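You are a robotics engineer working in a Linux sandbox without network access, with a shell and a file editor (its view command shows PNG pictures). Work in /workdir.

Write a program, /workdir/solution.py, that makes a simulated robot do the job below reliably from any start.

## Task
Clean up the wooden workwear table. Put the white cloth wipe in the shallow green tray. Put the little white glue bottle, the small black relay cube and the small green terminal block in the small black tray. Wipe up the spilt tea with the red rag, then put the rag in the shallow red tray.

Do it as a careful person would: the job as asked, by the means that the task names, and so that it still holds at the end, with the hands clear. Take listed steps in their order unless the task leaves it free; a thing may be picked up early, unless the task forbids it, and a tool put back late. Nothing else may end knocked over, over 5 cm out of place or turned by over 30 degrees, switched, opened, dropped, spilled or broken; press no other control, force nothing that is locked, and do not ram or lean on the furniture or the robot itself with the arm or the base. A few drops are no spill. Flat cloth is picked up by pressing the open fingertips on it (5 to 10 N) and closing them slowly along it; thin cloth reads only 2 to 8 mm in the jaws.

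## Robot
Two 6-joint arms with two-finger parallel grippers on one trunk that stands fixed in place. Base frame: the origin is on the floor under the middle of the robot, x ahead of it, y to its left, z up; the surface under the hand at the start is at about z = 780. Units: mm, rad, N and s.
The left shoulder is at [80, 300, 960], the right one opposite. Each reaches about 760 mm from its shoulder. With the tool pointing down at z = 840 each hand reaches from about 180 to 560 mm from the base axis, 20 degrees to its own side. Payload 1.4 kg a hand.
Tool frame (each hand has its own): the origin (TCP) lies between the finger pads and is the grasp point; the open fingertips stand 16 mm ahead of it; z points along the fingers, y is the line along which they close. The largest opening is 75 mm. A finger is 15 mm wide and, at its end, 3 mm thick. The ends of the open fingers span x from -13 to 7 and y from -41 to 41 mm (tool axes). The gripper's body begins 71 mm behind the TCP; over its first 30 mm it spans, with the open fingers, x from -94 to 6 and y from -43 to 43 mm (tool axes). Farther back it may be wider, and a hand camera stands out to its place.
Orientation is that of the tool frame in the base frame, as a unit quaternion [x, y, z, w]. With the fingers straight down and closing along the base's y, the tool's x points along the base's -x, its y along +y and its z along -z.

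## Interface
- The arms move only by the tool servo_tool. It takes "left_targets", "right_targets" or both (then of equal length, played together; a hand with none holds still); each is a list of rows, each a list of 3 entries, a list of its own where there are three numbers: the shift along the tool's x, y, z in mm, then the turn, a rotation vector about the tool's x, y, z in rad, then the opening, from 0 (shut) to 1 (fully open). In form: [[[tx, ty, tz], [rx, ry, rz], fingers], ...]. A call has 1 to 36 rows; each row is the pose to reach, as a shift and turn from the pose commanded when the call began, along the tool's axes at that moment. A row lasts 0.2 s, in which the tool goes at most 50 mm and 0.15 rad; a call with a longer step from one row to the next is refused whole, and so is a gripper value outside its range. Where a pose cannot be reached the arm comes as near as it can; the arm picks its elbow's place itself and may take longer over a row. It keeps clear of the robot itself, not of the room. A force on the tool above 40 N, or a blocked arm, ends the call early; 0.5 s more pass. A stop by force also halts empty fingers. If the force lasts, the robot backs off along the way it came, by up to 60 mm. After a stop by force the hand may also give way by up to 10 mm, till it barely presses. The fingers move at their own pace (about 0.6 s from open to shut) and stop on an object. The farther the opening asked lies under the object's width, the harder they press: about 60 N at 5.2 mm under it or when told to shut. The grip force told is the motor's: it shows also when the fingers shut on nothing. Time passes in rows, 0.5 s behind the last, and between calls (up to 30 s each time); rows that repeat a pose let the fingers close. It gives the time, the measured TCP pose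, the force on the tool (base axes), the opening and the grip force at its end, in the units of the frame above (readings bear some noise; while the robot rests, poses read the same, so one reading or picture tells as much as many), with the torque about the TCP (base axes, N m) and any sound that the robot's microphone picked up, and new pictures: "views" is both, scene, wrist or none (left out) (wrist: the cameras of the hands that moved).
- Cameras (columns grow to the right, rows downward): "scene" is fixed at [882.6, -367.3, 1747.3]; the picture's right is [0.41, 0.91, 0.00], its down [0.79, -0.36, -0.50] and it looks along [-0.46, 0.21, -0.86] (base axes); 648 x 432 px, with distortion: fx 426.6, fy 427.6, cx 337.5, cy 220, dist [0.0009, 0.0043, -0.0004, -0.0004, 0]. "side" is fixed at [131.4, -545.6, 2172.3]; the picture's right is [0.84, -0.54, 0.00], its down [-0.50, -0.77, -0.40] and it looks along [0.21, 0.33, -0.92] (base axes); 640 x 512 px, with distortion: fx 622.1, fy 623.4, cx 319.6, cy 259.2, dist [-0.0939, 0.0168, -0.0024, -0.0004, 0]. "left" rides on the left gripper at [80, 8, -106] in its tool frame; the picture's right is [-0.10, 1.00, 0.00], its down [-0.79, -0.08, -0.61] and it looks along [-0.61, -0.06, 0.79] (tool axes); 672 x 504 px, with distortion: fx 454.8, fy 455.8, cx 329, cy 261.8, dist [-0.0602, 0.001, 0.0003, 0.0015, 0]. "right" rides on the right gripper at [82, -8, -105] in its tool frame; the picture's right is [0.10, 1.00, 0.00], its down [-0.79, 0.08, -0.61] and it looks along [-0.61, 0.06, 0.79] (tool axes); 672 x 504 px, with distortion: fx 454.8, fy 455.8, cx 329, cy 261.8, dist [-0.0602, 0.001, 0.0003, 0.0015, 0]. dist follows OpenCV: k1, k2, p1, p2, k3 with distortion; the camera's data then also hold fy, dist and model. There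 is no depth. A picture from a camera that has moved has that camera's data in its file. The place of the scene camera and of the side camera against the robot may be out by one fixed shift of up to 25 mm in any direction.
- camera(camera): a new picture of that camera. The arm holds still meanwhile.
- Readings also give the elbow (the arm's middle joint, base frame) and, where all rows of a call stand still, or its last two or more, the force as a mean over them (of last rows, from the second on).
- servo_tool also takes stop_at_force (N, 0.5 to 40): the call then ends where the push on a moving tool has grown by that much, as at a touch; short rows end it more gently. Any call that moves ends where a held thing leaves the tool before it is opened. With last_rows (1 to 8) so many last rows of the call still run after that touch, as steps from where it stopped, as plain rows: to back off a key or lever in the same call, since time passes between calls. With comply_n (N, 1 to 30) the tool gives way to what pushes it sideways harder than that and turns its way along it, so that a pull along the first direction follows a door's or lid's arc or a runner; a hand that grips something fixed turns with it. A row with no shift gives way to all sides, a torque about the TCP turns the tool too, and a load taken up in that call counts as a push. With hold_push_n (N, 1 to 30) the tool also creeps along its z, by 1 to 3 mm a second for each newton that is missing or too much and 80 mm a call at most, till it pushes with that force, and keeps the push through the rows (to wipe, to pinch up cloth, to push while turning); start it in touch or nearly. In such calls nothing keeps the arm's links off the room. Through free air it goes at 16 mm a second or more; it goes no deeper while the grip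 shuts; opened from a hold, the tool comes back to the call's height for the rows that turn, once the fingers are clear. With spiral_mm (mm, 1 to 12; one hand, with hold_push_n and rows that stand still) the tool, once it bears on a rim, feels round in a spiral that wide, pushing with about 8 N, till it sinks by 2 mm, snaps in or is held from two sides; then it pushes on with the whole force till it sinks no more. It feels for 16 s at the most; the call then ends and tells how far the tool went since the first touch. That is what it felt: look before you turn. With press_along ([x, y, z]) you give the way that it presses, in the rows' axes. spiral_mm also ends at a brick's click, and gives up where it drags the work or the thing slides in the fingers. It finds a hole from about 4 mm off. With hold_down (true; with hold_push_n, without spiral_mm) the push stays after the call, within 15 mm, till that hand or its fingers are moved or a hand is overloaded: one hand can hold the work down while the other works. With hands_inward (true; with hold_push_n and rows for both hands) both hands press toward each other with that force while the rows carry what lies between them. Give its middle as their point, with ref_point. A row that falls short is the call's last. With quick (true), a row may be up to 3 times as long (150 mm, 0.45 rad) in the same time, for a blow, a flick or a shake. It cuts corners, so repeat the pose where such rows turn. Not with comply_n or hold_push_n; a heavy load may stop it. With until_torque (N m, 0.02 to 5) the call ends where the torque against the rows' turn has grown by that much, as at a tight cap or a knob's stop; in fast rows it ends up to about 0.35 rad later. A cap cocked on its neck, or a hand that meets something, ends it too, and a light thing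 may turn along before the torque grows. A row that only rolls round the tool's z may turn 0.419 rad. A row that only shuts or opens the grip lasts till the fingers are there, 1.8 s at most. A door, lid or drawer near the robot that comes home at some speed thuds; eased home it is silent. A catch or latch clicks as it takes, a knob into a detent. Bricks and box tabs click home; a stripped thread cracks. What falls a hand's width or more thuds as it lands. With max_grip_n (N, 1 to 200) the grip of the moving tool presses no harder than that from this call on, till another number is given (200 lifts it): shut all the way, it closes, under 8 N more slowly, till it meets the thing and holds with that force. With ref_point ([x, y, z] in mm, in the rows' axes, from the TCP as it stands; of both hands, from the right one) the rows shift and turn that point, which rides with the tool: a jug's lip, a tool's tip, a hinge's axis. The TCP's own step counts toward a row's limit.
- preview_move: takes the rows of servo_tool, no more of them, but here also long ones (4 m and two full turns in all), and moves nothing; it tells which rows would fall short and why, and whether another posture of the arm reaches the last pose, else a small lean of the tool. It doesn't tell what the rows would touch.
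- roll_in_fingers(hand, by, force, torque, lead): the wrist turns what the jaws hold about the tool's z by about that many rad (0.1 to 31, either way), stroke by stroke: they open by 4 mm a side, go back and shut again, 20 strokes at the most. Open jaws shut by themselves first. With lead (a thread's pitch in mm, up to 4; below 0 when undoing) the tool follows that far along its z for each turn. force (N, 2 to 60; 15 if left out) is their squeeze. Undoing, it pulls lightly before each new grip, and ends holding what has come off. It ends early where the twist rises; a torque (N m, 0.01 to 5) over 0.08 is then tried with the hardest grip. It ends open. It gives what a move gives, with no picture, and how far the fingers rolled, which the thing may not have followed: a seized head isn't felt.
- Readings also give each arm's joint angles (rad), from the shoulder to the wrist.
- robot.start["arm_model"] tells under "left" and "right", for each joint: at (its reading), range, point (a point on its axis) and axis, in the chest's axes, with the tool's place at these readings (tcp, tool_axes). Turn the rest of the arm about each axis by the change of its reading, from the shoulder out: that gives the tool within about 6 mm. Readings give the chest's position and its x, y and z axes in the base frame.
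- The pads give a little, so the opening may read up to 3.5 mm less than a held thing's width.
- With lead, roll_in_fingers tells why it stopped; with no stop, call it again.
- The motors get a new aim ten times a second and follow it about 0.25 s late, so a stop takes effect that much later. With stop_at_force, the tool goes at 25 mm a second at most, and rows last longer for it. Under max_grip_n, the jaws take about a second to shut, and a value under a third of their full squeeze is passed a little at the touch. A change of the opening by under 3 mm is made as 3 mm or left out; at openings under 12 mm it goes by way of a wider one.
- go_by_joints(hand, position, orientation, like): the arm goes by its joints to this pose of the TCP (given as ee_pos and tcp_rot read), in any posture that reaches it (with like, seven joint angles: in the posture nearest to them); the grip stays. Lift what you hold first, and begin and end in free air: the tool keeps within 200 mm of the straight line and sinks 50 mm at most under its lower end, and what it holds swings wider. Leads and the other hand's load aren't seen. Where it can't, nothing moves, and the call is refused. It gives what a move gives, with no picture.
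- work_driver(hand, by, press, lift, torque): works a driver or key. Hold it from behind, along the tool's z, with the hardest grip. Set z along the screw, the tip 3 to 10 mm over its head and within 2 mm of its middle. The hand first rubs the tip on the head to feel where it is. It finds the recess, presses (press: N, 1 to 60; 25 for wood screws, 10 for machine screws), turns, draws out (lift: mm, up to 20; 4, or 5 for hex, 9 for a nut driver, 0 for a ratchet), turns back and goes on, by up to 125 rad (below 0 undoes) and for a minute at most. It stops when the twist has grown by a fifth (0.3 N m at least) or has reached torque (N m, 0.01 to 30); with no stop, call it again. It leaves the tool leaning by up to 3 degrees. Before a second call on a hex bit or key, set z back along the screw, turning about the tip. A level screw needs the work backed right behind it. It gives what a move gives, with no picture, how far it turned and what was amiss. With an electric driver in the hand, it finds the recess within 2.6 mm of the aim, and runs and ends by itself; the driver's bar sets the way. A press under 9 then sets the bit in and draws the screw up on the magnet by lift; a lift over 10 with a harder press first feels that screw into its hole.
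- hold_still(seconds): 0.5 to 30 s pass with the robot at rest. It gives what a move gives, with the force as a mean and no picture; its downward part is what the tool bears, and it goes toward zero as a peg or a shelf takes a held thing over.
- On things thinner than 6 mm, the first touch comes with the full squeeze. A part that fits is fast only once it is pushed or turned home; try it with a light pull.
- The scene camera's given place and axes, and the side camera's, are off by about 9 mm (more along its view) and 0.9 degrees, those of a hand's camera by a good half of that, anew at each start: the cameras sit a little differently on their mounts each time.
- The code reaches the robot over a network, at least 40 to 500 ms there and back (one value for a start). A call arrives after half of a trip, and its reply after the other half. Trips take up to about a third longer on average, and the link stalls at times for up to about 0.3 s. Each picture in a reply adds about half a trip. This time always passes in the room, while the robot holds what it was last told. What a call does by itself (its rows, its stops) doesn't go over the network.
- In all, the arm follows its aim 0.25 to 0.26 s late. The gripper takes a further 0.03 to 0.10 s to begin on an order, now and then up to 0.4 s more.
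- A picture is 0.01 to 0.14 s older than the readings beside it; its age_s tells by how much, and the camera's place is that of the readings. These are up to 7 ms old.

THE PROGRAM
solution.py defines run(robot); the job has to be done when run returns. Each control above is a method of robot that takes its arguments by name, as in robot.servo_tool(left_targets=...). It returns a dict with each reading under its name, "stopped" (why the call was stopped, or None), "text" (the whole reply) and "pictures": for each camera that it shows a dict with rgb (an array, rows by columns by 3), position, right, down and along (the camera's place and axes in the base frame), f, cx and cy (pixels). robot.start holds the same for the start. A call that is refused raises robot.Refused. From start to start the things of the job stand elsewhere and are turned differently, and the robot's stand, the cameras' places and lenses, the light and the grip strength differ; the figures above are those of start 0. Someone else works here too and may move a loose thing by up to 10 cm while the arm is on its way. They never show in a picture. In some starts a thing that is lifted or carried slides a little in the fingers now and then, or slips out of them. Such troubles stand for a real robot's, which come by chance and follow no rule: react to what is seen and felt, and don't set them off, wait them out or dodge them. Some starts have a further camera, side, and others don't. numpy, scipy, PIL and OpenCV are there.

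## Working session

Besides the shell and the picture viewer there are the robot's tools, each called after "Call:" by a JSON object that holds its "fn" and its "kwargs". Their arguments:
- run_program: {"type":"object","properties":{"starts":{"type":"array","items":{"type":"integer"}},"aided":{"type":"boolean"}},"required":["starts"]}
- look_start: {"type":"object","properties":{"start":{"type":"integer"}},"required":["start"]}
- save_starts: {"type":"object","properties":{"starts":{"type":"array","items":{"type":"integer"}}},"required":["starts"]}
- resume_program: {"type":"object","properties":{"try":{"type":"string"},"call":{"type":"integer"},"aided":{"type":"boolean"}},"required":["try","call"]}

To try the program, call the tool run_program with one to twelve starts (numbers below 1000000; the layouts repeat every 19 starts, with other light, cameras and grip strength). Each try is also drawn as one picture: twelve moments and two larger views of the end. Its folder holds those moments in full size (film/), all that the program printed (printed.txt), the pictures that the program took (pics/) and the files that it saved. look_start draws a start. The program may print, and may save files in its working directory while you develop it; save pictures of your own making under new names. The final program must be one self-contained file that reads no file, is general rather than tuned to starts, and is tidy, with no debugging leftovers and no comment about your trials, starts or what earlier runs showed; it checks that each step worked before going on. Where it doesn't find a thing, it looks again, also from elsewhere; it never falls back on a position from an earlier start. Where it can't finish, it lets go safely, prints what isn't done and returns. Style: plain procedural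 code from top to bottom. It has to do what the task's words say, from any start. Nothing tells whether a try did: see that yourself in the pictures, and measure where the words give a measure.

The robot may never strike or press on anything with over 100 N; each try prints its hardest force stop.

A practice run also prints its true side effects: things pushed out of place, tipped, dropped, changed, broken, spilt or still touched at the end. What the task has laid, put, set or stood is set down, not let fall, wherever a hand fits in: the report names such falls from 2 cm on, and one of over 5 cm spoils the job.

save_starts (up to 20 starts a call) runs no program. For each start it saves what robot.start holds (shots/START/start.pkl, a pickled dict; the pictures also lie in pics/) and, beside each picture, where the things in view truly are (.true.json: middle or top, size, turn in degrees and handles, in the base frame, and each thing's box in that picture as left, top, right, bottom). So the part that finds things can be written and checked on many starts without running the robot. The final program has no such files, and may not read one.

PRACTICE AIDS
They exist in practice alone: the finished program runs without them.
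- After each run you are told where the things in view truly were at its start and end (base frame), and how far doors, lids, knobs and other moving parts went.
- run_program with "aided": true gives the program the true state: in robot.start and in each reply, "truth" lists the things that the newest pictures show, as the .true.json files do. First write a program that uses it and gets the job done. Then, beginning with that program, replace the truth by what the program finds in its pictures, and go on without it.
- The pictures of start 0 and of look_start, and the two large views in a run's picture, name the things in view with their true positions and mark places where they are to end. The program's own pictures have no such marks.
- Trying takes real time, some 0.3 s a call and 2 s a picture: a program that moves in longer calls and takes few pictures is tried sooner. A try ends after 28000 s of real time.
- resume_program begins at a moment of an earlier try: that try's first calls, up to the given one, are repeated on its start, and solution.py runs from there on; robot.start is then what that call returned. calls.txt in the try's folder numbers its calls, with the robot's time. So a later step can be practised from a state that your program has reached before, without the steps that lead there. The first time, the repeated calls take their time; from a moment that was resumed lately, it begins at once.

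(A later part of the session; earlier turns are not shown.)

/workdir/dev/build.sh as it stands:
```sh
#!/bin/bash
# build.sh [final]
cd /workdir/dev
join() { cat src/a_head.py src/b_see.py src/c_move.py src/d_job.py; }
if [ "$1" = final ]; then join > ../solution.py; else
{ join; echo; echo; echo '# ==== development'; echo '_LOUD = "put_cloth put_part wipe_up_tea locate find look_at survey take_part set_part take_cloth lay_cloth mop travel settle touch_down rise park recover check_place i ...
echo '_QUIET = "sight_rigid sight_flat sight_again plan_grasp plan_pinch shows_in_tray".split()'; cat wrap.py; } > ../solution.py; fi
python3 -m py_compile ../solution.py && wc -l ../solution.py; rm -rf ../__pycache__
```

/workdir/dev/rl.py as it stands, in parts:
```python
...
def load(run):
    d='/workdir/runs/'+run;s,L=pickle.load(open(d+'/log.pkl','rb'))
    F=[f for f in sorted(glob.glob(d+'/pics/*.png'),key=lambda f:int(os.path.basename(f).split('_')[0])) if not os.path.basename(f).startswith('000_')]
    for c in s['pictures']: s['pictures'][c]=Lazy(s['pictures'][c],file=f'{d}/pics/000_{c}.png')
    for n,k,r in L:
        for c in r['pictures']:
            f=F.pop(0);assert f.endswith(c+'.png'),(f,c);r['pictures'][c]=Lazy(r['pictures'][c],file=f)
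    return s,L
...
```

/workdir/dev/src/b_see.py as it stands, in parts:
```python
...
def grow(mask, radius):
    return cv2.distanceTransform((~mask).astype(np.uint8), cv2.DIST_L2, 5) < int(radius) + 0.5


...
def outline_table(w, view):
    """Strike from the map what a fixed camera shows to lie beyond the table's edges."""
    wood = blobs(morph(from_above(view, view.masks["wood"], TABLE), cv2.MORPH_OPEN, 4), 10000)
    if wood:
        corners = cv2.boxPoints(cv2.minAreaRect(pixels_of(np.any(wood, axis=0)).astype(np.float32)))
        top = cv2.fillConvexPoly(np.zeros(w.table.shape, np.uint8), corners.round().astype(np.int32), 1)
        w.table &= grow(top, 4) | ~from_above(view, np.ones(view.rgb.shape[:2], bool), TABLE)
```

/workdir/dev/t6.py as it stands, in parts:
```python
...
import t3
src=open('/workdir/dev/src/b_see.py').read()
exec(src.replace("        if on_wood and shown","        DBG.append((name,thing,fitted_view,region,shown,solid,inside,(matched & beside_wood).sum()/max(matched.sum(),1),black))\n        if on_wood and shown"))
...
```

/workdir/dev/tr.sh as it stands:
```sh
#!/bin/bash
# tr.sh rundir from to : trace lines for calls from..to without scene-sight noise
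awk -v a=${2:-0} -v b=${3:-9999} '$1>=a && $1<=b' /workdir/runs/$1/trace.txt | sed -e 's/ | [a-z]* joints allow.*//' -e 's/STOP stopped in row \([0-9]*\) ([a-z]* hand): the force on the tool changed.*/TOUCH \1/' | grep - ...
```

```bash
cd /workdir; python3 - <<'E'
p='dev/src/b_see.py'
s=open(p).read()
s=s.replace("w.table &= grow(top, 4) |","w.table &= grow(top > 0, 4) |")
open(p,'w').write(s)
E
grep -n "grow(" dev/src/*.py | cut -c1-170; dev/build.sh; cat dev/t3.py; cat dev/rl.py
```

```text
dev/src/b_see.py:35:def grow(mask, radius):
dev/src/b_see.py:71:        "tray red": grow((red > 1.08) & (light > 40), 2) & (red > 0.6),
dev/src/b_see.py:122:            view.hidden |= grow(silhouette(view, pieces[:3]), 8 if w.mount[hand] else 30)
dev/src/b_see.py:126:            view.hidden |= grow(silhouette(view, pieces + [forearm]), 4)
dev/src/b_see.py:207:            mask |= grow(silhouette(view, pieces_of(w.things[rival])), 4)
dev/src/b_see.py:228:    beside_wood = grow(morph(view.masks["wood"], cv2.MORPH_OPEN, 1), 3)
dev/src/b_see.py:229:    usable = ~grow(blind, 2) & (beside_wood if name in TRAYS else True)
dev/src/b_see.py:239:    matched = shape & ~core & usable & grow(region, 2 * fine + 1) & grow(~region & ~shape, 2 * fine + 1)
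dev/src/b_see.py:242:    inside = (region & grow(shape, 2 * fine)).sum() / region.sum()
dev/src/b_see.py:245:        return SimpleNamespace(thing=thing, nudge=nudge, edge=edge, area=grow(shape, 2 * fine),
dev/src/b_see.py:293:    blind = view.hidden | ~grow(shape, 25 * view.lens[0, 0] / np.linalg.norm(thing.place - view.place))
dev/src/b_see.py:297:            blind |= grow(silhouette(view, pieces_of(other)), 6)
dev/src/b_see.py:298:        blind |= grow(beyond_table(w, view), 4)
dev/src/b_see.py:302:        blind |= grow(wall, 5) | grow(beyond_table(w, view), 4) & ~mouth_of(view, tray, 0)
dev/src/b_see.py:330:        around = grow(patch, 8) & ~grow(patch, 4)
dev/src/b_see.py:338:        contours, _ = cv2.findContours(grow(patch, 3).astype(np.uint8), cv2.RETR_EXTERNAL, cv2.CHAIN_APPROX_NONE)
dev/src/b_see.py:355:            view.taken[name] = grow(silhouette(view, pieces_of(w.things[name])), 4)
dev/src/b_see.py:390:        w.table &= grow(top > 0, 4) | ~from_above(view, np.ones(view.rgb.shape[:2], bool), TABLE)
dev/src/d_job.py:161:        blind |= grow(silhouette(view, others), 5 / pixel)
dev/src/d_job.py:167:    if thing.place[2] == TABLE or (mask & grow(silhouette(view, pieces_of(thing)), 8 / pixel)).sum() < 0.6 * mask.sum():
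dev/src/d_job.py:227:    core = ~grow(~cloth.patch, 18 / CELL) & from_above(view, ~view.hidden, TABLE)
dev/src/d_job.py:276:        room = grow(silhouette(view, pieces_of(tray) + pieces_of(heap_in(tray, name))), 3)
dev/src/d_job.py:350:        stain = cleaned(view.masks["brown"]) & ~view.hidden & ~grow(silhouette(view, things), 6)
dev/src/d_job.py:351:        wet |= from_above(view, stain, TABLE) & grow(tea.patch, 35 / CELL)
1436 ../solution.py
from t1 import *
cv2.setNumThreads(1)
NAME.update(wipe='white wipe',rag='shop rag')
def one(s):
    d=start(s);T=truth(s);w=new_world(SimpleNamespace(start=d));P={c:p for c,p in d['pictures'].items() if c!='side' or SIDE}
    used=calibrate(w,P);o={'used':used,'droop':w.droop,'mount':w.mount}
    outline_table(w,make_view(w,'scene',P['scene']));o['table']=w.table
    for n in TRAYS: o['joint',n]=(w.things[n].place-T[NAME[n]]['centre'])[:2] if n in w.things else None
    for c in P:
        v=make_view(w,c,P[c])
        for n in COLOUR:
            f=sight(w,v,n);t=T[NAME[n]]['centre'] if n!='tea' else np.array(T['shop rag']['centre'])+[121,-200,0]
            o[c,n]=f and (np.r_[(f.thing.place-t)[:2],f.score,wrap(f.thing.yaw-T[NAME[n]].get('yaw',0),180) if n!='tea' else 0],getattr(f.thing,'rest',(0,0)),f.thing.size)
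    return o
SIDE=len(sys.argv)>1
if __name__=='__main__':
    import multiprocessing as mp
    t0=time.time();R=mp.Pool(2).map(one,range(59));print(time.time()-t0);pickle.dump(R,open('/workdir/dev/t3.pkl','wb'))
    print('no hand:',[(s,r['used']) for s,r in enumerate(R) if not {'left','right'}<=r['used']],'no mount',[(s,h) for s,r in enumerate(R) for h in r['mount'] if not r['mount'][h]])
    for n in TRAYS:
        E=np.array([r['joint',n] for r in R if r['joint',n] is not None]);print('joint',n,len(E),E.mean(0),E.std(0),abs(E).max(0))
    for c in ('scene','side','right','left')[::1]:
        if (c,'wipe') not in R[0]: continue
        for n in COLOUR:
            F=[(s,r[c,n]) for s,r in enumerate(R) if r[c,n]]
            if not F: continue
            E=np.array([f[0] for s,f in F]);ok=np.linalg.norm(E[:,:2],axis=1)<(20 if c=='scene' and n in SHAPE else 40)
            print(c,n,len(F),'mean',E[ok].mean(0),'sd',E[ok].std(0) if ok.any() else '', 'minscore %.2f'%E[ok,2].min(initial=9),'missing',[s for s,r in enumerate(R) if not r[c,n]] if c in('scene','side') else '','BAD',[(s,f[0][:2].round().tolist(),round(float(f[0][2]),2)) for (s,f),k in zip(F,ok) if not k and (n in SHAPE or f[0][2]>.85)],'rest',[s for s,f in F if any(f[1])])
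    for h in('right','left'): D=np.array([r['droop'][h] for r in R]);print(h,D.mean(0),D.std(0),abs(D).max(0))
    mont([r['table'][::4,::4,None].repeat(3,2)*np.uint8(255) for r in R],8,'m.png')
import sys,glob,os,pickle,time; os.environ['OMP_NUM_THREADS']='1'; sys.path.insert(0,'/workdir/dev')
import numpy as np,cv2
from mont import mont
from lm import lab
def rd(f): return cv2.imread(f)[...,::-1].copy()
class Lazy(dict):
    def __missing__(s,k):
        if k=='rgb': return rd(s['file'])
        raise KeyError(k)
def load(run):
    d='/workdir/runs/'+run;s,L=pickle.load(open(d+'/log.pkl','rb'))
    F=[f for f in sorted(glob.glob(d+'/pics/*.png'),key=lambda f:int(os.path.basename(f).split('_')[0])) if not os.path.basename(f).startswith('000_')]
    for c in s['pictures']: s['pictures'][c]=Lazy(s['pictures'][c],file=f'{d}/pics/000_{c}.png')
    for n,k,r in L:
        for c in r['pictures']:
            f=F.pop(0);assert f.endswith(c+'.png'),(f,c);r['pictures'][c]=Lazy(r['pictures'][c],file=f)
    return s,L
class Stop(BaseException): pass
class Replay:
    class Refused(Exception): pass
    def __init__(s,run,until=None): s.start,s.L=load(run);s.i=0;s.until=until
    def __getattr__(s,name):
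        def call(**k):
            if s.i==s.until or s.i>=len(s.L): raise Stop
            n,kk,r=s.L[s.i];assert n==name and kk.get('camera')==k.get('camera'),(s.i,n,name);s.i+=1;return r
        return call
def prog(run=None):
    g={}
    src=open(f'/workdir/runs/{run}/solution.py').read().split('# ==== development')[0] if run else ''.join(open('/workdir/dev/src/'+f).read() for f in ('a_head.py','b_see.py','c_move.py','d_job.py'))
    exec(compile(src,'prog','exec'),g);return g
def states(run):
    """Replays a run with its own program; gives for each camera call (call number, camera, picture, copy of w, truth, stack of function names)."""
    cache=f'/workdir/runs/{run}/states.pkl'
    if os.path.exists(cache): return pickle.load(open(cache,'rb'))
    import copy,inspect
    from types import SimpleNamespace
    g=prog(run);R=Replay(run);out=[];look=g['look'];g['print']=lambda *a:None
    def spy(w,camera):
        c=SimpleNamespace(**copy.deepcopy({k:v for k,v in vars(w).items() if k not in('robot','reply','table')}),reply=w.reply,table=w.table)
        v=look(w,camera);r=R.L[R.i-1][2]
        out.append((R.i,camera,r['pictures'][camera],c,{t['name']:t for t in r.get('truth') or [] if 'centre' in t},[f.function for f in inspect.stack(0)[1:6]]));return v
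    g['look']=spy
    try: g['run'](R)
    except Stop: pass
    pickle.dump(out,open(cache,'wb'));return out
def sel(runs,fn,cam=None,top=False):
    for run in runs:
        for st in states(run):
            if (st[5][0]==fn if top else fn in st[5]) and cam in(None,st[1]): yield (run,)+st
def runs_of(*n): return [os.path.basename(d) for k in n for d in sorted(glob.glob(f'/workdir/runs/{k:03d}_start*'),key=lambda d:int(d.split('start')[1]))]
if __name__=='__main__':
    s,L=load(sys.argv[1]);ims=[]
    for a in sys.argv[4:]:
        lo,hi=(map(int,a.split('-')) if '-' in a else (int(a),int(a)))
        for i in range(lo,hi+1):
            for c,p in (L[i-1][2] if i else s)['pictures'].items(): ims.append(lab(p['rgb'],f'{i} {c}'))
    mont(ims,int(sys.argv[2]),'/workdir/dev/m.png',float(sys.argv[3]))
```

```bash
cd /workdir/dev; cat t1.py | head -20; timeout 550 python3 t3.py side 2>&1 | cut -c1-220
```

```text
import sys,time; sys.path.insert(0,'/workdir/dev')
import os; os.environ['OMP_NUM_THREADS']='1'
from data import *; from lm import mont,lab
exec(''.join(open('/workdir/dev/src/'+f).read() for f in ('a_head.py','b_see.py','c_move.py','d_job.py')))
np.set_printoptions(precision=1,suppress=True,linewidth=200)
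NAME={'black tray':'black parts tray','green tray':'green pass tray','red tray':'red reject tray','glue bottle':'glue bottle','relay':'relay','terminal block':'four-way terminal block'}
def draw(img,view,pieces,col):
    m=silhouette(view,pieces);img[m&~morph(m,cv2.MORPH_ERODE,1)]=col
if __name__=='__main__':
  ims=[]
  for s in map(int,sys.argv[1:]):
    d=start(s);T=truth(s);w=new_world(SimpleNamespace(start=d))
    for c in('scene','right','left'):
        t0=time.time();w.things={};v=make_view(w,c,d['pictures'][c]);img=v.rgb.copy();img[v.hidden&~morph(v.hidden,cv2.MORPH_ERODE,1)]=(0,128,255)
        for n in TRAYS+PARTS:
            f=sight(w,v,n)
            if f:
                t=T[NAME[n]];print(s,c,n,(f.thing.place-t['centre'])[:2],round(wrap(f.thing.yaw-t['yaw'],180),1),f.thing.rest,'fit %.2f shown %.2f wood %.2f solid %.2f'%(f.fit,f.shown,f.wood,f.solid),f.nudge[2:5])
                if f.fit>.6 and f.wood>.3:w.things[n]=f.thing
                draw(img,nudge_view(v,f.nudge),pieces_of(f.thing),(255,255,0))
142.05011582374573
no hand: [(0, {'side', 'scene', 'right'}), (18, {'side', 'scene', 'right'}), (28, {'side', 'scene', 'left'}), (37, {'side', 'scene', 'right'}), (38, {'side', 'scene', 'right'}), (42, {'side', 'scene', 'right'}), (46, {'s
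joint black tray 59 [3. 0.] [2.2 3.5] [9.  9.4]
joint green tray 59 [1.6 0.7] [2.  3.7] [ 7.9 10.9]
joint red tray 59 [1.  1.1] [2.6 4.1] [ 9.  12.7]
scene black tray 59 mean [4.4 0.7 0.9 0.1] sd [3.3 3.8 0.1 0.7] minscore 0.59 missing [] BAD [(39, [18.0, 13.0], 0.88)] rest []
scene green tray 59 mean [ 1.2  1.   0.7 -0.1] sd [3.5 4.2 0.2 0.7] minscore 0.38 missing [] BAD [] rest []
scene red tray 59 mean [-1.7  2.7  0.6 -0.1] sd [5.9 4.2 0.1 0.6] minscore 0.36 missing [] BAD [] rest []
scene glue bottle 58 mean [-2.8 -2.6  0.8  2.2] sd [ 5.2  4.1  0.1 50.5] minscore 0.33 missing [36] BAD [(9, [-15.0, -14.0], 0.78), (10, [-51.0, -1.0], 0.35), (12, [-50.0, -37.0], 0.65), (33, [-20.0, -9.0], 0.42), (39, [
scene relay 58 mean [3.7 0.9 0.8 1.3] sd [ 4.2  5.1  0.2 24.9] minscore 0.41 missing [22] BAD [] rest []
scene terminal block 59 mean [ 2.5 -0.2  1.  -0. ] sd [3.3 4.3 0.1 2.1] minscore 0.72 missing [] BAD [] rest []
scene wipe 59 mean [ 0.5  1.4  1.  -0.6] sd [5.2 4.1 0.  0.7] minscore 0.84 missing [] BAD [] rest []
scene rag 59 mean [  2.5   0.8   1.  -14.9] sd [ 5.3  5.2  0.1 38.2] minscore 0.72 missing [] BAD [] rest []
scene tea 59 mean [3.4 0.7 1.  0. ] sd [3.6 5.2 0.  0. ] minscore 1.00 missing [] BAD [] rest []
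side black tray 59 mean [3.1 0.2 1.  0.1] sd [2.2 3.6 0.1 0.5] minscore 0.74 missing [] BAD [] rest []
side green tray 58 mean [0.6 0.1 0.7 0.2] sd [2.1 4.1 0.1 0.5] minscore 0.33 missing [0] BAD [] rest []
side red tray 59 mean [ 0.8  2.1  0.7 -0.1] sd [2.6 4.2 0.2 0.6] minscore 0.33 missing [] BAD [] rest []
side glue bottle 45 mean [ 1.3 -1.4  0.9  6.8] sd [ 2.5  3.5  0.2 43. ] minscore 0.42 missing [3, 7, 13, 17, 19, 29, 30, 32, 36, 44, 45, 51, 53, 57] BAD [(26, [159.0, 32.0], 0.57), (38, [55.0, 136.0], 0.4)] rest [26]
side relay 38 mean [4.  0.9 0.7 2.3] sd [ 3.7  4.3  0.2 26.6] minscore 0.31 missing [0, 1, 3, 4, 6, 11, 18, 20, 22, 24, 25, 26, 29, 30, 37, 39, 42, 43, 45, 47, 51] BAD [(7, [-23.0, 613.0], 0.44)] rest []
side terminal block 59 mean [ 3.1 -0.1  0.9  0.1] sd [3.1 3.9 0.1 3.9] minscore 0.52 missing [] BAD [] rest [15, 17, 25, 49, 54, 55]
side wipe 58 mean [12.5  2.2  0.9 -0.3] sd [12.4  3.7  0.1  0.7] minscore 0.68 missing [26] BAD [(3, [68.0, 3.0], 1.0), (8, [43.0, -2.0], 1.0), (16, [42.0, 5.0], 0.9), (19, [45.0, -4.0], 1.0), (38, [44.0, -2.0], 1.0), (4
side rag 59 mean [  3.5   2.6   0.9 -28.5] sd [ 7.2  5.3  0.1 43.9] minscore 0.71 missing [] BAD [] rest []
side tea 59 mean [ 1.6 -0.   1.   0. ] sd [3.  3.6 0.  0. ] minscore 1.00 missing [] BAD [] rest []
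right black tray 52 mean [ 3.3  0.4  0.5 -0.4] sd [4.7 3.5 0.2 0.9] minscore 0.26 missing  BAD [] rest []
right green tray 54 mean [ 1.6  2.2  0.5 -0.1] sd [2.  2.8 0.1 0.4] minscore 0.26 missing  BAD [] rest []
right red tray 14 mean [ 1.7  0.7  0.3 -0.2] sd [2.2 2.1 0.1 0.6] minscore 0.25 missing  BAD [] rest []
right glue bottle 36 mean [-1.6  1.9  0.7 -6.7] sd [ 3.   3.6  0.1 40.6] minscore 0.39 missing  BAD [] rest []
right relay 36 mean [ 2.7 -2.1  0.7 -4.8] sd [ 4.5  5.   0.2 20.8] minscore 0.34 missing  BAD [(44, [374.0, 19.0], 0.64)] rest []
right terminal block 27 mean [ 9.  -0.5  0.7 -0.6] sd [11.7  4.8  0.2  4. ] minscore 0.38 missing  BAD [] rest []
right wipe 59 mean [ 0.5  4.7  0.9 -0.7] sd [5.4 3.4 0.1 0.8] minscore 0.70 missing  BAD [] rest []
right tea 36 mean [-2.5  1.4  0.7  0. ] sd [7.6 9.3 0.1 0. ] minscore 0.52 missing  BAD [] rest []
left black tray 17 mean [ 3.1  2.9  0.4 -0.3] sd [6.2 5.3 0.1 1.2] minscore 0.25 missing  BAD [] rest []
left green tray 41 mean [1.4 1.3 0.5 0.1] sd [2.7 7.5 0.1 0.6] minscore 0.26 missing  BAD [] rest []
left red tray 52 mean [1.4 0.1 0.6 0.1] sd [4.5 6.5 0.2 0.6] minscore 0.26 missing  BAD [] rest []
left relay 3 mean [4.6 0.2 0.5 0.7] sd [1.1 7.4 0.1 3.2] minscore 0.38 missing  BAD [(28, [80.0, 344.0], 0.34)] rest []
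left terminal block 12 mean [-2.1  9.7  0.6 -2.2] sd [5.5 8.8 0.2 3.2] minscore 0.42 missing  BAD [(36, [-217.0, 583.0], 0.45), (42, [164.0, 683.0], 0.41)] rest []
left wipe 40 mean [20.6  8.2  0.6 -6. ] sd [14.2  4.4  0.1 11.1] minscore 0.35 missing  BAD [] rest []
left rag 59 mean [-10.9 -14.    0.5  14.3] sd [10.7 15.3  0.2 18.8] minscore 0.26 missing  BAD [] rest []
left tea 40 mean [ 0.2 -4.   0.8  0. ] sd [3.2 5.9 0.1 0. ] minscore 0.62 missing  BAD [] rest []
right [-0.2 -0.2  0.3] [1.6 2.1 1.9] [4.4 4.4 3.9]
left [ 0.7 -0.4 -0.7] [1.3 2.7 1.8] [3.1 6.5 3.7]
```

Call:
{"fn": "run_program", "kwargs": {"starts": [0,1,2,3,5,6,7,8], "aided": true}}

```text
start 0: the program ran to its end; ended at 443 s after 299 calls; force stops 0; side effects: none; picture: runs/008_start0/film.png
truly, at the start (base frame, mm): white wipe middle [400.0, -332.0, 781.0], its own corners [[501.0, -381.0, 781.0], [499.0, -381.0, 783.0], [301.0, -376.0, 782.0], [301.0, -379.0, 781.0]], 52% lying open; green pass tray top [369.0, -142.0, 783.0], turned -21.0 degrees; glue bottle middle [303.0, -432.0, 827.0], turned -173.0 degrees; black parts tray middle [641.0, -332.0, 800.0], turned 90.0 degrees; relay middle [483.0, -557.0, 793.0], turned -160.0 degrees; four-way terminal block middle [643.0, -523.0, 789.0], turned 177.0 degrees; shop rag middle [448.0, 241.0, 781.0], its own corners [[587.0, 134.0, 782.0], [558.0, 371.0, 784.0], [318.0, 345.0, 782.0], [346.0, 107.0, 781.0]], 100% lying open; red reject tray middle [360.0, 31.0, 791.0], turned 1.0 degrees; green pass tray middle [369.0, -142.0, 791.0], turned -21.0 degrees
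truly, at the end (base frame, mm): white wipe middle [374.0, -147.0, 797.0], its own corners [[362.0, -193.0, 787.0], [358.0, -188.0, 790.0], [353.0, -183.0, 785.0], [364.0, -185.0, 785.0]], 20% lying open; green pass tray top [369.0, -142.0, 783.0], turned -21.0 degrees; glue bottle middle [671.0, -373.0, 831.0], turned -111.0 degrees; black parts tray middle [641.0, -331.0, 800.0], turned 90.0 degrees; relay middle [660.0, -294.0, 797.0], turned -117.0 degrees; four-way terminal block middle [641.0, -334.0, 793.0], turned 178.0 degrees; shop rag middle [361.0, 23.0, 802.0], its own corners [[451.0, 45.0, 796.0], [398.0, 24.0, 785.0], [325.0, 42.0, 785.0], [329.0, 9.0, 785.0]], 22% lying open; red reject tray middle [360.0, 31.0, 791.0], turned 1.0 degrees; green pass tray middle [369.0, -142.0, 791.0], turned -21.0 degrees
wipe: the hand was stopped (stopped in row 11 (right hand): the held thing left the tool; the commanded pose is now the measured one)
glue bottle: the black tray is nowhere to be seen
glue bottle: the black tray is nowhere to be seen
All done.
calls 299 t 443 cpu 27

start 1: the program ran to its end; ended at 833 s after 501 calls; force stops 0; side effects: none; picture: runs/008_start1/film.png
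truly, at the start (base frame, mm): white wipe middle [400.0, -282.0, 781.0], its own corners [[501.0, -331.0, 781.0], [499.0, -331.0, 783.0], [301.0, -326.0, 782.0], [301.0, -329.0, 781.0]], 52% lying open; green pass tray top [396.0, -126.0, 783.0], turned 8.0 degrees; glue bottle middle [303.0, -464.0, 827.0], turned -2.0 degrees; black parts tray middle [627.0, -90.0, 800.0], turned 83.0 degrees; relay middle [491.0, -386.0, 793.0], turned -17.0 degrees; four-way terminal block middle [635.0, -344.0, 789.0], turned -68.0 degrees; shop rag middle [448.0, 291.0, 781.0], its own corners [[587.0, 184.0, 782.0], [558.0, 421.0, 784.0], [318.0, 395.0, 782.0], [346.0, 157.0, 781.0]], 100% lying open; red reject tray middle [390.0, 50.0, 791.0], turned -180.0 degrees; green pass tray middle [396.0, -126.0, 791.0], turned 8.0 degrees
truly, at the end (base frame, mm): white wipe middle [397.0, -128.0, 791.0], its own corners [[416.0, -174.0, 785.0], [429.0, -174.0, 785.0], [398.0, -171.0, 785.0], [413.0, -165.0, 785.0]], 26% lying open; green pass tray top [396.0, -126.0, 783.0], turned 8.0 degrees; glue bottle middle [596.0, -52.0, 831.0], turned 142.0 degrees; black parts tray middle [592.0, -98.0, 800.0], turned 88.0 degrees; relay middle [601.0, -132.0, 797.0], turned 79.0 degrees; four-way terminal block middle [572.0, -103.0, 793.0], turned 67.0 degrees; shop rag middle [369.0, 45.0, 800.0], its own corners [[335.0, 46.0, 785.0], [356.0, 25.0, 788.0], [421.0, 70.0, 786.0], [375.0, 59.0, 798.0]], 17% lying open; red reject tray middle [390.0, 50.0, 791.0], turned 180.0 degrees; green pass tray middle [396.0, -126.0, 791.0], turned 8.0 degrees
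glue bottle: the black tray is nowhere to be seen
glue bottle: the black tray is nowhere to be seen
glue bottle: the black tray is nowhere to be seen
terminal block: it meets something above the tray's floor
terminal block: it meets something above the tray's floor
rag: it doesn't lie wholly in the red tray
rag: it doesn't lie wholly in the red tray
rag: it doesn't lie wholly in the red tray
rag: it doesn't lie wholly in the red tray
rag: it doesn't lie wholly in the red tray
rag: it doesn't lie wholly in the red tray
rag: it doesn't lie wholly in the red tray
rag: it doesn't lie wholly in the red tray
Not done: rag
calls 501 t 833 cpu 37

start 2: the program ran to its end; ended at 545 s after 397 calls; force stops 0; side effects: none; picture: runs/008_start2/film.png
truly, at the start (base frame, mm): white wipe middle [400.0, -282.0, 781.0], its own corners [[501.0, -331.0, 781.0], [499.0, -331.0, 783.0], [301.0, -326.0, 782.0], [301.0, -329.0, 781.0]], 52% lying open; green pass tray top [346.0, -128.0, 783.0], turned -5.0 degrees; glue bottle middle [400.0, -442.0, 827.0], turned 134.0 degrees; black parts tray middle [714.0, -211.0, 800.0], turned -55.0 degrees; relay middle [564.0, -473.0, 793.0], turned -85.0 degrees; four-way terminal block middle [621.0, -336.0, 789.0], turned 22.0 degrees; shop rag middle [448.0, 291.0, 781.0], its own corners [[587.0, 184.0, 782.0], [558.0, 421.0, 784.0], [318.0, 395.0, 782.0], [346.0, 157.0, 781.0]], 100% lying open; red reject tray middle [390.0, 50.0, 791.0], turned -180.0 degrees; green pass tray middle [346.0, -128.0, 791.0], turned -5.0 degrees
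truly, at the end (base frame, mm): white wipe middle [352.0, -129.0, 792.0], its own corners [[343.0, -176.0, 785.0], [358.0, -181.0, 785.0], [337.0, -168.0, 786.0], [340.0, -170.0, 785.0]], 20% lying open; green pass tray top [346.0, -128.0, 783.0], turned -5.0 degrees; glue bottle middle [402.0, -440.0, 827.0], turned 132.0 degrees; black parts tray middle [721.0, -210.0, 800.0], turned -56.0 degrees; relay middle [748.0, -236.0, 797.0], turned 12.0 degrees; four-way terminal block middle [716.0, -203.0, 793.0], turned 22.0 degrees; shop rag middle [390.0, 45.0, 798.0], its own corners [[401.0, 42.0, 785.0], [445.0, 90.0, 793.0], [314.0, 16.0, 785.0], [353.0, 59.0, 788.0]], 25% lying open; red reject tray middle [390.0, 50.0, 791.0], turned -180.0 degrees; green pass tray middle [346.0, -128.0, 791.0], turned -5.0 degrees
glue bottle: the black tray is nowhere to be seen
glue bottle: the black tray is nowhere to be seen
glue bottle: the black tray is nowhere to be seen
glue bottle: the black tray is nowhere to be seen
glue bottle: the black tray is nowhere to be seen
glue bottle: the black tray is nowhere to be seen
glue bottle: the black tray is nowhere to be seen
glue bottle: the black tray is nowhere to be seen
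Not done: glue bottle
calls 397 t 545 cpu 33

start 3: the program ran to its end; ended at 390 s after 244 calls; force stops 0; side effects: none; picture: runs/008_start3/film.png
truly, at the start (base frame, mm): white wipe middle [400.0, -282.0, 781.0], its own corners [[501.0, -331.0, 781.0], [499.0, -331.0, 783.0], [301.0, -326.0, 782.0], [301.0, -329.0, 781.0]], 52% lying open; green pass tray top [399.0, -113.0, 783.0], turned 1.0 degrees; glue bottle middle [386.0, -363.0, 827.0], turned -112.0 degrees; black parts tray middle [611.0, -179.0, 800.0], turned 33.0 degrees; relay middle [323.0, -394.0, 793.0], turned 84.0 degrees; four-way terminal block middle [598.0, -384.0, 789.0], turned 15.0 degrees; shop rag middle [448.0, 291.0, 781.0], its own corners [[587.0, 184.0, 782.0], [558.0, 421.0, 784.0], [318.0, 395.0, 782.0], [346.0, 157.0, 781.0]], 100% lying open; red reject tray middle [390.0, 50.0, 791.0], turned -180.0 degrees; green pass tray middle [399.0, -113.0, 791.0], turned 1.0 degrees
truly, at the end (base frame, mm): white wipe middle [396.0, -106.0, 799.0], its own corners [[400.0, -144.0, 785.0], [402.0, -151.0, 785.0], [390.0, -137.0, 785.0], [396.0, -136.0, 785.0]], 22% lying open; green pass tray top [399.0, -113.0, 783.0], turned 1.0 degrees; glue bottle middle [624.0, -140.0, 831.0], turned -69.0 degrees; black parts tray middle [601.0, -183.0, 800.0], turned 32.0 degrees; relay middle [560.0, -218.0, 797.0], turned 136.0 degrees; four-way terminal block middle [588.0, -187.0, 793.0], turned -18.0 degrees; shop rag middle [407.0, 48.0, 801.0], its own corners [[453.0, 49.0, 793.0], [340.0, 61.0, 786.0], [394.0, 44.0, 785.0], [438.0, 49.0, 790.0]], 20% lying open; red reject tray middle [390.0, 50.0, 791.0], turned 180.0 degrees; green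 pass tray middle [399.0, -113.0, 791.0], turned 1.0 degrees
terminal block: it is not where it was seen
terminal block: it meets something above the tray's floor
terminal block: it meets something above the tray's floor
terminal block: it meets something above the tray's floor
rag: it doesn't lie wholly in the red tray
All done.
calls 244 t 390 cpu 27

start 5: the program ran to its end; ended at 387 s after 193 calls; force stops 0; side effects: none; picture: runs/008_start5/film.png
truly, at the start (base frame, mm): white wipe middle [400.0, -282.0, 781.0], its own corners [[501.0, -331.0, 781.0], [499.0, -331.0, 783.0], [301.0, -326.0, 782.0], [301.0, -329.0, 781.0]], 52% lying open; green pass tray top [390.0, -120.0, 783.0], turned 180.0 degrees; glue bottle middle [503.0, -452.0, 827.0], turned -6.0 degrees; black parts tray middle [617.0, -215.0, 800.0], turned -22.0 degrees; relay middle [331.0, -349.0, 793.0], turned 167.0 degrees; four-way terminal block middle [628.0, -374.0, 789.0], turned -116.0 degrees; shop rag middle [448.0, 291.0, 781.0], its own corners [[587.0, 184.0, 782.0], [558.0, 421.0, 784.0], [318.0, 395.0, 782.0], [346.0, 157.0, 781.0]], 100% lying open; red reject tray middle [374.0, 51.0, 791.0], turned 18.0 degrees; green pass tray middle [390.0, -120.0, 791.0], turned 180.0 degrees
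truly, at the end (base frame, mm): white wipe middle [394.0, -124.0, 792.0], its own corners [[410.0, -174.0, 785.0], [432.0, -177.0, 785.0], [391.0, -163.0, 785.0], [405.0, -159.0, 785.0]], 26% lying open; green pass tray top [390.0, -120.0, 783.0], turned 180.0 degrees; glue bottle middle [655.0, -241.0, 831.0], turned -7.0 degrees; black parts tray middle [619.0, -215.0, 800.0], turned -22.0 degrees; relay middle [612.0, -184.0, 797.0], turned -118.0 degrees; four-way terminal block middle [585.0, -214.0, 793.0], turned 145.0 degrees; shop rag middle [385.0, 53.0, 802.0], its own corners [[417.0, 67.0, 785.0], [446.0, 125.0, 785.0], [342.0, 49.0, 785.0], [340.0, 34.0, 785.0]], 20% lying open; red reject tray middle [374.0, 51.0, 791.0], turned 17.0 degrees; green pass tray middle [390.0, -120.0, 791.0], turned 180.0 degrees
relay: the black tray has moved
All done.
calls 193 t 387 cpu 22

start 6: the program ran to its end; ended at 579 s after 385 calls; force stops 0; side effects: none; picture: runs/008_start6/film.png
truly, at the start (base frame, mm): white wipe middle [400.0, -232.0, 781.0], its own corners [[501.0, -281.0, 781.0], [499.0, -281.0, 783.0], [301.0, -276.0, 782.0], [301.0, -279.0, 781.0]], 52% lying open; green pass tray top [366.0, -61.0, 783.0], turned 173.0 degrees; glue bottle middle [305.0, -416.0, 827.0], turned 111.0 degrees; black parts tray middle [708.0, -152.0, 800.0], turned -79.0 degrees; relay middle [462.0, -387.0, 793.0], turned -117.0 degrees; four-way terminal block middle [531.0, -328.0, 789.0], turned 81.0 degrees; shop rag middle [448.0, 342.0, 781.0], its own corners [[587.0, 235.0, 782.0], [557.0, 472.0, 784.0], [318.0, 445.0, 782.0], [346.0, 208.0, 781.0]], 100% lying open; red reject tray middle [392.0, 126.0, 791.0],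 turned -174.0 degrees; green pass tray middle [366.0, -61.0, 791.0], turned 173.0 degrees
truly, at the end (base frame, mm): white wipe middle [356.0, -57.0, 792.0], its own corners [[358.0, -110.0, 785.0], [368.0, -111.0, 785.0], [336.0, -97.0, 785.0], [341.0, -99.0, 786.0]], 19% lying open; green pass tray top [366.0, -61.0, 783.0], turned 173.0 degrees; glue bottle middle [288.0, -398.0, 793.0], turned 33.0 degrees; black parts tray middle [711.0, -151.0, 800.0], turned -80.0 degrees; relay middle [727.0, -182.0, 797.0], turned 178.0 degrees; four-way terminal block middle [703.0, -136.0, 793.0], turned 11.0 degrees; shop rag middle [390.0, 104.0, 800.0], its own corners [[407.0, 115.0, 785.0], [442.0, 111.0, 785.0], [368.0, 101.0, 785.0], [351.0, 97.0, 788.0]], 19% lying open; red reject tray middle [392.0, 126.0, 791.0], turned -174.0 degrees; green pass tray middle [366.0, -61.0, 791.0], turned 173.0 degrees
glue bottle: it is not where it was seen
glue bottle: the black tray is nowhere to be seen
glue bottle: the black tray is nowhere to be seen
glue bottle: the black tray is nowhere to be seen
glue bottle: the black tray is nowhere to be seen
glue bottle: the black tray is nowhere to be seen
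glue bottle: the black tray is nowhere to be seen
glue bottle: the black tray is nowhere to be seen
relay: the black tray is nowhere to be seen
Not done: glue bottle
calls 385 t 579 cpu 31

start 7: the program ran to its end; ended at 295 s after 173 calls; force stops 0; side effects: none; picture: runs/008_start7/film.png
truly, at the start (base frame, mm): white wipe middle [350.0, -282.0, 781.0], its own corners [[451.0, -331.0, 781.0], [449.0, -331.0, 783.0], [251.0, -326.0, 782.0], [251.0, -329.0, 781.0]], 52% lying open; green pass tray top [340.0, -120.0, 783.0], turned 180.0 degrees; glue bottle middle [257.0, -353.0, 827.0], turned -123.0 degrees; black parts tray middle [588.0, -80.0, 800.0], turned -129.0 degrees; relay middle [382.0, -445.0, 793.0], turned -38.0 degrees; four-way terminal block middle [484.0, -500.0, 789.0], turned -128.0 degrees; shop rag middle [398.0, 291.0, 781.0], its own corners [[537.0, 184.0, 782.0], [508.0, 421.0, 784.0], [268.0, 395.0, 782.0], [296.0, 157.0, 781.0]], 100% lying open; red reject tray middle [328.0, 43.0, 791.0], turned 6.0 degrees; green pass tray middle [340.0, -120.0, 791.0], turned 180.0 degrees
truly, at the end (base frame, mm): white wipe middle [338.0, -121.0, 791.0], its own corners [[344.0, -167.0, 785.0], [355.0, -169.0, 785.0], [330.0, -165.0, 785.0], [340.0, -163.0, 787.0]], 25% lying open; green pass tray top [340.0, -120.0, 783.0], turned 180.0 degrees; glue bottle middle [595.0, -118.0, 831.0], turned -53.0 degrees; black parts tray middle [591.0, -82.0, 800.0], turned -129.0 degrees; relay middle [604.0, -43.0, 797.0], turned -33.0 degrees; four-way terminal block middle [586.0, -74.0, 793.0], turned 152.0 degrees; shop rag middle [319.0, 37.0, 800.0], its own corners [[304.0, -3.0, 785.0], [379.0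, 95.0, 793.0], [310.0, 34.0, 785.0], [290.0, 34.0, 788.0]], 23% lying open; red reject tray middle [328.0, 43.0, 791.0], turned 6.0 degrees; green pass tray middle [340.0, -120.0, 791.0], turned 180.0 degrees
All done.
calls 173 t 295 cpu 21

start 8: the program ran to its end; ended at 880 s after 571 calls; force stops 0; side effects: none; picture: runs/008_start8/film.png
truly, at the start (base frame, mm): white wipe middle [400.0, -282.0, 781.0], its own corners [[501.0, -331.0, 781.0], [499.0, -331.0, 783.0], [301.0, -326.0, 782.0], [301.0, -329.0, 781.0]], 52% lying open; green pass tray top [390.0, -120.0, 783.0], turned -180.0 degrees; glue bottle middle [321.0, -456.0, 827.0], turned 145.0 degrees; black parts tray middle [616.0, -317.0, 800.0], turned 139.0 degrees; relay middle [465.0, -550.0, 793.0], turned -61.0 degrees; four-way terminal block middle [596.0, -483.0, 789.0], turned -107.0 degrees; shop rag middle [448.0, 292.0, 781.0], its own corners [[587.0, 185.0, 782.0], [557.0, 422.0, 784.0], [318.0, 395.0, 782.0], [346.0, 158.0, 781.0]], 100% lying open; red reject tray middle [358.0, 37.0, 791.0], turned -175.0 degrees; green pass tray middle [390.0, -120.0, 791.0], turned -180.0 degrees
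truly, at the end (base frame, mm): white wipe middle [387.0, -114.0, 791.0], its own corners [[405.0, -163.0, 785.0], [421.0, -161.0, 785.0], [371.0, -157.0, 785.0], [380.0, -157.0, 785.0]], 20% lying open; green pass tray top [390.0, -120.0, 783.0], turned -180.0 degrees; glue bottle middle [323.0, -460.0, 827.0], turned 149.0 degrees; black parts tray middle [615.0, -317.0, 800.0], turned 140.0 degrees; relay middle [643.0, -358.0, 797.0], turned -43.0 degrees; four-way terminal block middle [613.0, -307.0, 793.0], turned 150.0 degrees; shop rag middle [348.0, 33.0, 799.0], its own corners [[299.0, 54.0, 787.0], [376.0, 13.0, 785.0], [401.0, 35.0, 785.0], [355.0, 40.0, 785.0]], 22% lying open; red reject tray middle [358.0, 37.0, 791.0], turned -175.0 degrees; green pass tray middle [390.0, -120.0, 791.0], turned -180.0 degrees
glue bottle: the black tray is nowhere to be seen
glue bottle: the black tray is nowhere to be seen
glue bottle: the black tray is nowhere to be seen
glue bottle: the black tray is nowhere to be seen
glue bottle: the black tray is nowhere to be seen
glue bottle: the black tray is nowhere to be seen
glue bottle: the black tray is nowhere to be seen
glue bottle: the black tray is nowhere to be seen
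rag: it doesn't lie wholly in the red tray
rag: it doesn't lie wholly in the red tray
rag: it doesn't lie wholly in the red tray
rag: it doesn't lie wholly in the red tray
rag: it doesn't lie wholly in the red tray
rag: it doesn't lie wholly in the red tray
rag: it doesn't lie wholly in the red tray
Not done: glue bottle
calls 571 t 880 cpu 43
```

```bash
cd /workdir
grep -n -e "set_part" -e "!!" runs/008_start2/trace.txt | head -20; cd dev; (python3 st.py 8 > /tmp/st8.log 2>&1 &) ; cat st.py
```

```text
171: 43   77.5   set_part  
262: 73  112.8     !! the black tray is nowhere to be seen
263: 73  112.8   !! the black tray is nowhere to be seen
267: 73  112.8   set_part  
358:103  148.2     !! the black tray is nowhere to be seen
359:103  148.2   !! the black tray is nowhere to be seen
363:103  148.2   set_part  
454:133  183.3     !! the black tray is nowhere to be seen
455:133  183.3   !! the black tray is nowhere to be seen
459:133  183.3   set_part  
550:163  218.3     !! the black tray is nowhere to be seen
551:163  218.3   !! the black tray is nowhere to be seen
555:163  218.3   set_part  
640:191  252.7     !! the black tray is nowhere to be seen
641:191  252.7   !! the black tray is nowhere to be seen
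645:191  252.7   set_part  
736:221  288.1     !! the black tray is nowhere to be seen
737:221  288.1   !! the black tray is nowhere to be seen
741:221  288.1   set_part  
832:251  323.5     !! the black tray is nowhere to be seen
import rl,sys,multiprocessing as mp
def f(r): return len(rl.states(r))
print(mp.Pool(2).map(f,rl.runs_of(*map(int,sys.argv[1:]))))
```

```bash
cd /workdir; dev/tr.sh 008_start2 43 56 | head -50; cd dev; python3 rl.py 008_start2 3 0.6 44-60
```

```text
 43 77.5 . r n4 d[-35.7 0.8 -24.1] o0 => [ 396.4 -440.8 865.5] R[-23.7 55.1 1.8] F[-0.7 0.1 -4.5] g27.2/18.3 
 43 77.5 set_part 
 43 77.5 survey (black tray) 
 44 77.5 sight_rigid <view scene> black tray -> <seen <black tray [ 716.2 -211.8 780. ] yaw 124 (0, 0)> score 0.81>
 44 77.5 locate right black tray 
 44 77.5 look_at right [ 716.8 -210.8 780. ] 340 
 44 77.5 travel right [ 527.9 -236.5 873. ] R[ 7.7 45. 0. ] 
 45 80.2 . r n9 d[-31.6 239.1 32.2] o0 => [ 528.3 -239.3 886.8] R[ 7.5 46.6 0.9] F[-4.9 -0.9 -1.2] g27.2/18.0 
 46 80.2 park right 
 46 80.2 travel right [ 256.6 -437.7 1005. ] R[-35. -0. 0.] 
 47 83.9 . r n14 d[ 113.8 -156.6 -301.2] o0 => [ 260.6 -437.1 1004.9] R[-34. -0.1 0.8] F[ 3.9 -1.4 0.6] g27.2/18.2 
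 48 83.9 sight_rigid <view scene> black tray -> <seen <black tray [ 716. -212. 780.] yaw 125 (0, 0)> score 0.81>
 48 83.9 look_at right [ 716. -212. 780.] 340 
 48 83.9 travel right [ 527.1 -237.3 873. ] R[ 7.6 45. 0. ] 
 49 87.6 . r n14 d[-109.6 312.8 131.6] o0 => [ 529.3 -241.1 887.9] R[ 7.1 46.5 0.9] F[0.5 0. 2. ] g27.2/18.1 
 51 87.6 sight_rigid <view side> black tray -> <seen <black tray [ 717. -210.6 780. ] yaw 125 (0, 0)> score 0.91>
 51 87.6 look_at right [ 717. -210.6 780. ] 340 
 51 87.6 travel right [ 528.1 -236.3 873. ] R[ 7.7 45. 0. ] 
 52 88.9 . r n1 d[8.1 4.8 6.8] o0 => [ 527.3 -236.9 875.4] R[ 7.6 45.3 1.2] F[-1. 0.1 0.8] g27.2/18.3 
 53 88.9 look_at right [ 340. -480. 780.] 340 
 53 88.9 travel right [ 261.4 -327.5 904.7] R[-62.7 35. 0. ] 
 54 92.8 . r n15 d[ 169.8 -50.1 -220.7] o0 => [ 264.9 -326.2 905.3] R[-62.6 34.5 1.7] F[3.7 1.5 1. ] g27.2/18.3 
 55 92.8 look_at right [ 500. -480. 780.] 340 
 55 92.8 travel right [ 341.2 -415. 904.7] R[-22.2 35. -0. ] 
 56 95.2 . r n8 d[-96. 25. 62.3] o0 => [ 335.3 -414. 907.1] R[-22.3 35.2 0.6] F[-1.5 1.9 0. ] g27.2/17.7 
```

View /workdir/dev/m.png

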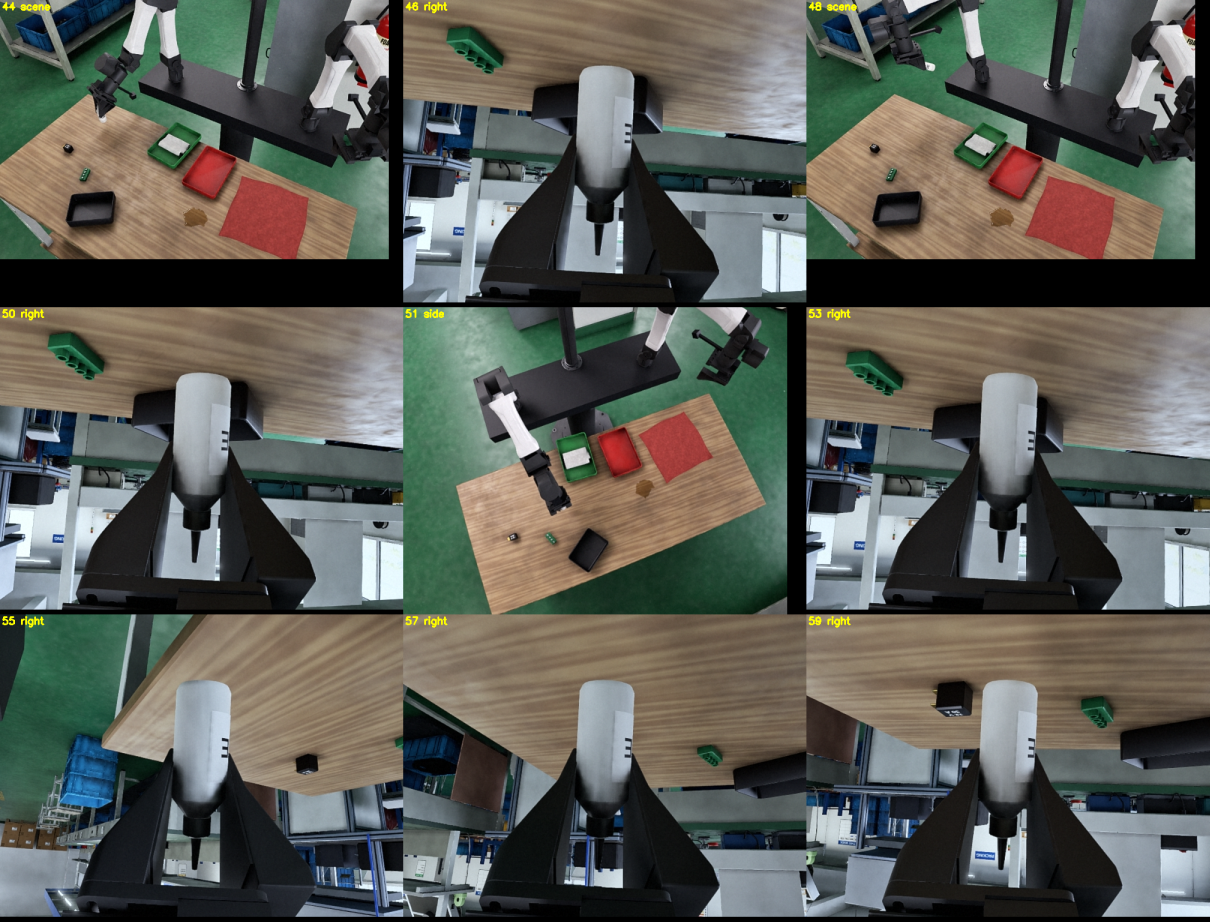

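```bash
cd /workdir; cat > dev/tj.py <<'E'
# tj.py run names... : changes of true poses over the calls
import rl,sys,numpy as np
s,L=rl.load(sys.argv[1]);last={}
for i,(n,k,r) in enumerate([(0,0,s)]+L):
    for t in r.get('truth') or []:
        if 'centre' in t and any(a in t['name'] for a in sys.argv[2:]):
            v=np.r_[t['centre'],t.get('yaw',0),t.get('tilt') or 0]
            o=last.get(t['name'])
            if o is None or abs(v-o).max()>2.5: print(i,r['t'],t['name'],v.round().astype(int).tolist(),'hand',np.round(r['right_ee_pos']).astype(int).tolist());last[t['name']]=v
E
cd dev; python3 tj.py 008_start1 black; python3 tj.py 008_start3 black block| tail -30;  python3 tj.py 008_start6 bottle | head -8; grep -n -e "set_part" -e "!!" ../runs/008_start1/trace.txt | cut -c1-80 | head -30
```

```text
0 0.0 black parts tray [627, -90, 800, 83, 0] hand [291, -266, 1011]
259 356.0 black parts tray [614, -94, 800, 85, 0] hand [588, -90, 871]
272 371.5 black parts tray [596, -99, 800, 89, 0] hand [575, -88, 868]
286 389.0 black parts tray [592, -98, 800, 88, 0] hand [578, -94, 808]
0 0.0 black parts tray [611, -179, 800, 33, 0] hand [321, -228, 1011]
0 0.0 four-way terminal block [598, -384, 789, 15, 0] hand [321, -228, 1011]
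104 168.1 four-way terminal block [631, -335, 789, 14, 0] hand [565, -397, 850]
0 0.0 glue bottle [305, -416, 827, 111, 0] hand [286, -170, 1011]
49 86.0 glue bottle [301, -417, 828, 111, 4] hand [299, -411, 818]
50 87.4 glue bottle [296, -417, 869, 111, 3] hand [294, -411, 860]
52 92.3 glue bottle [529, -198, 881, -154, 10] hand [525, -199, 875]
54 96.2 glue bottle [266, -442, 994, 168, 53] hand [261, -436, 996]
56 99.8 glue bottle [527, -199, 885, -155, 8] hand [524, -201, 879]
59 101.2 glue bottle [527, -198, 873, -155, 9] hand [523, -198, 867]
61 106.3 glue bottle [305, -298, 870, 117, 10] hand [299, -292, 862]
172: 42   75.9   set_part  
293: 82  126.4     !! the black tray is nowhere to be seen
294: 82  126.4   !! the black tray is nowhere to be seen
298: 82  126.4   set_part  
407:118  170.2     !! the black tray is nowhere to be seen
408:118  170.2   !! the black tray is nowhere to be seen
412:118  170.2   set_part  
521:154  215.0     !! the black tray is nowhere to be seen
522:154  215.0   !! the black tray is nowhere to be seen
526:154  215.0   set_part  
708:210  292.7   set_part  
815:247  339.9   set_part  
846:258  354.0     !! it meets something above the tray's floor
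847:258  354.0   !! it meets something above the tray's floor
853:260  357.4   set_part  
884:271  369.5     !! it meets something above the tray's floor
885:271  369.5   !! it meets something above the tray's floor
892:274  373.9   set_part  
1048:332  480.6   !! it doesn't lie wholly in the red tray
1103:356  526.6   !! it doesn't lie wholly in the red tray
1158:380  574.6   !! it doesn't lie wholly in the red tray
1214:405  632.2   !! it doesn't lie wholly in the red tray
1268:428  678.1   !! it doesn't lie wholly in the red tray
1323:452  731.4   !! it doesn't lie wholly in the red tray
1378:476  788.9   !! it doesn't lie wholly in the red tray
1433:500  831.7   !! it doesn't lie wholly in the red trayTraceback (most recent call last):
  File "/workdir/dev/tj.py", line 9, in <module>
    if o is None or abs(v-o).max()>2.5: print(i,r['t'],t['name'],v.round().astype(int).tolist(),'hand',np.round(r['right_ee_pos']).astype(int).tolist());last[t['name']]=v
                                                ~^^^^^
KeyError: 't'
```

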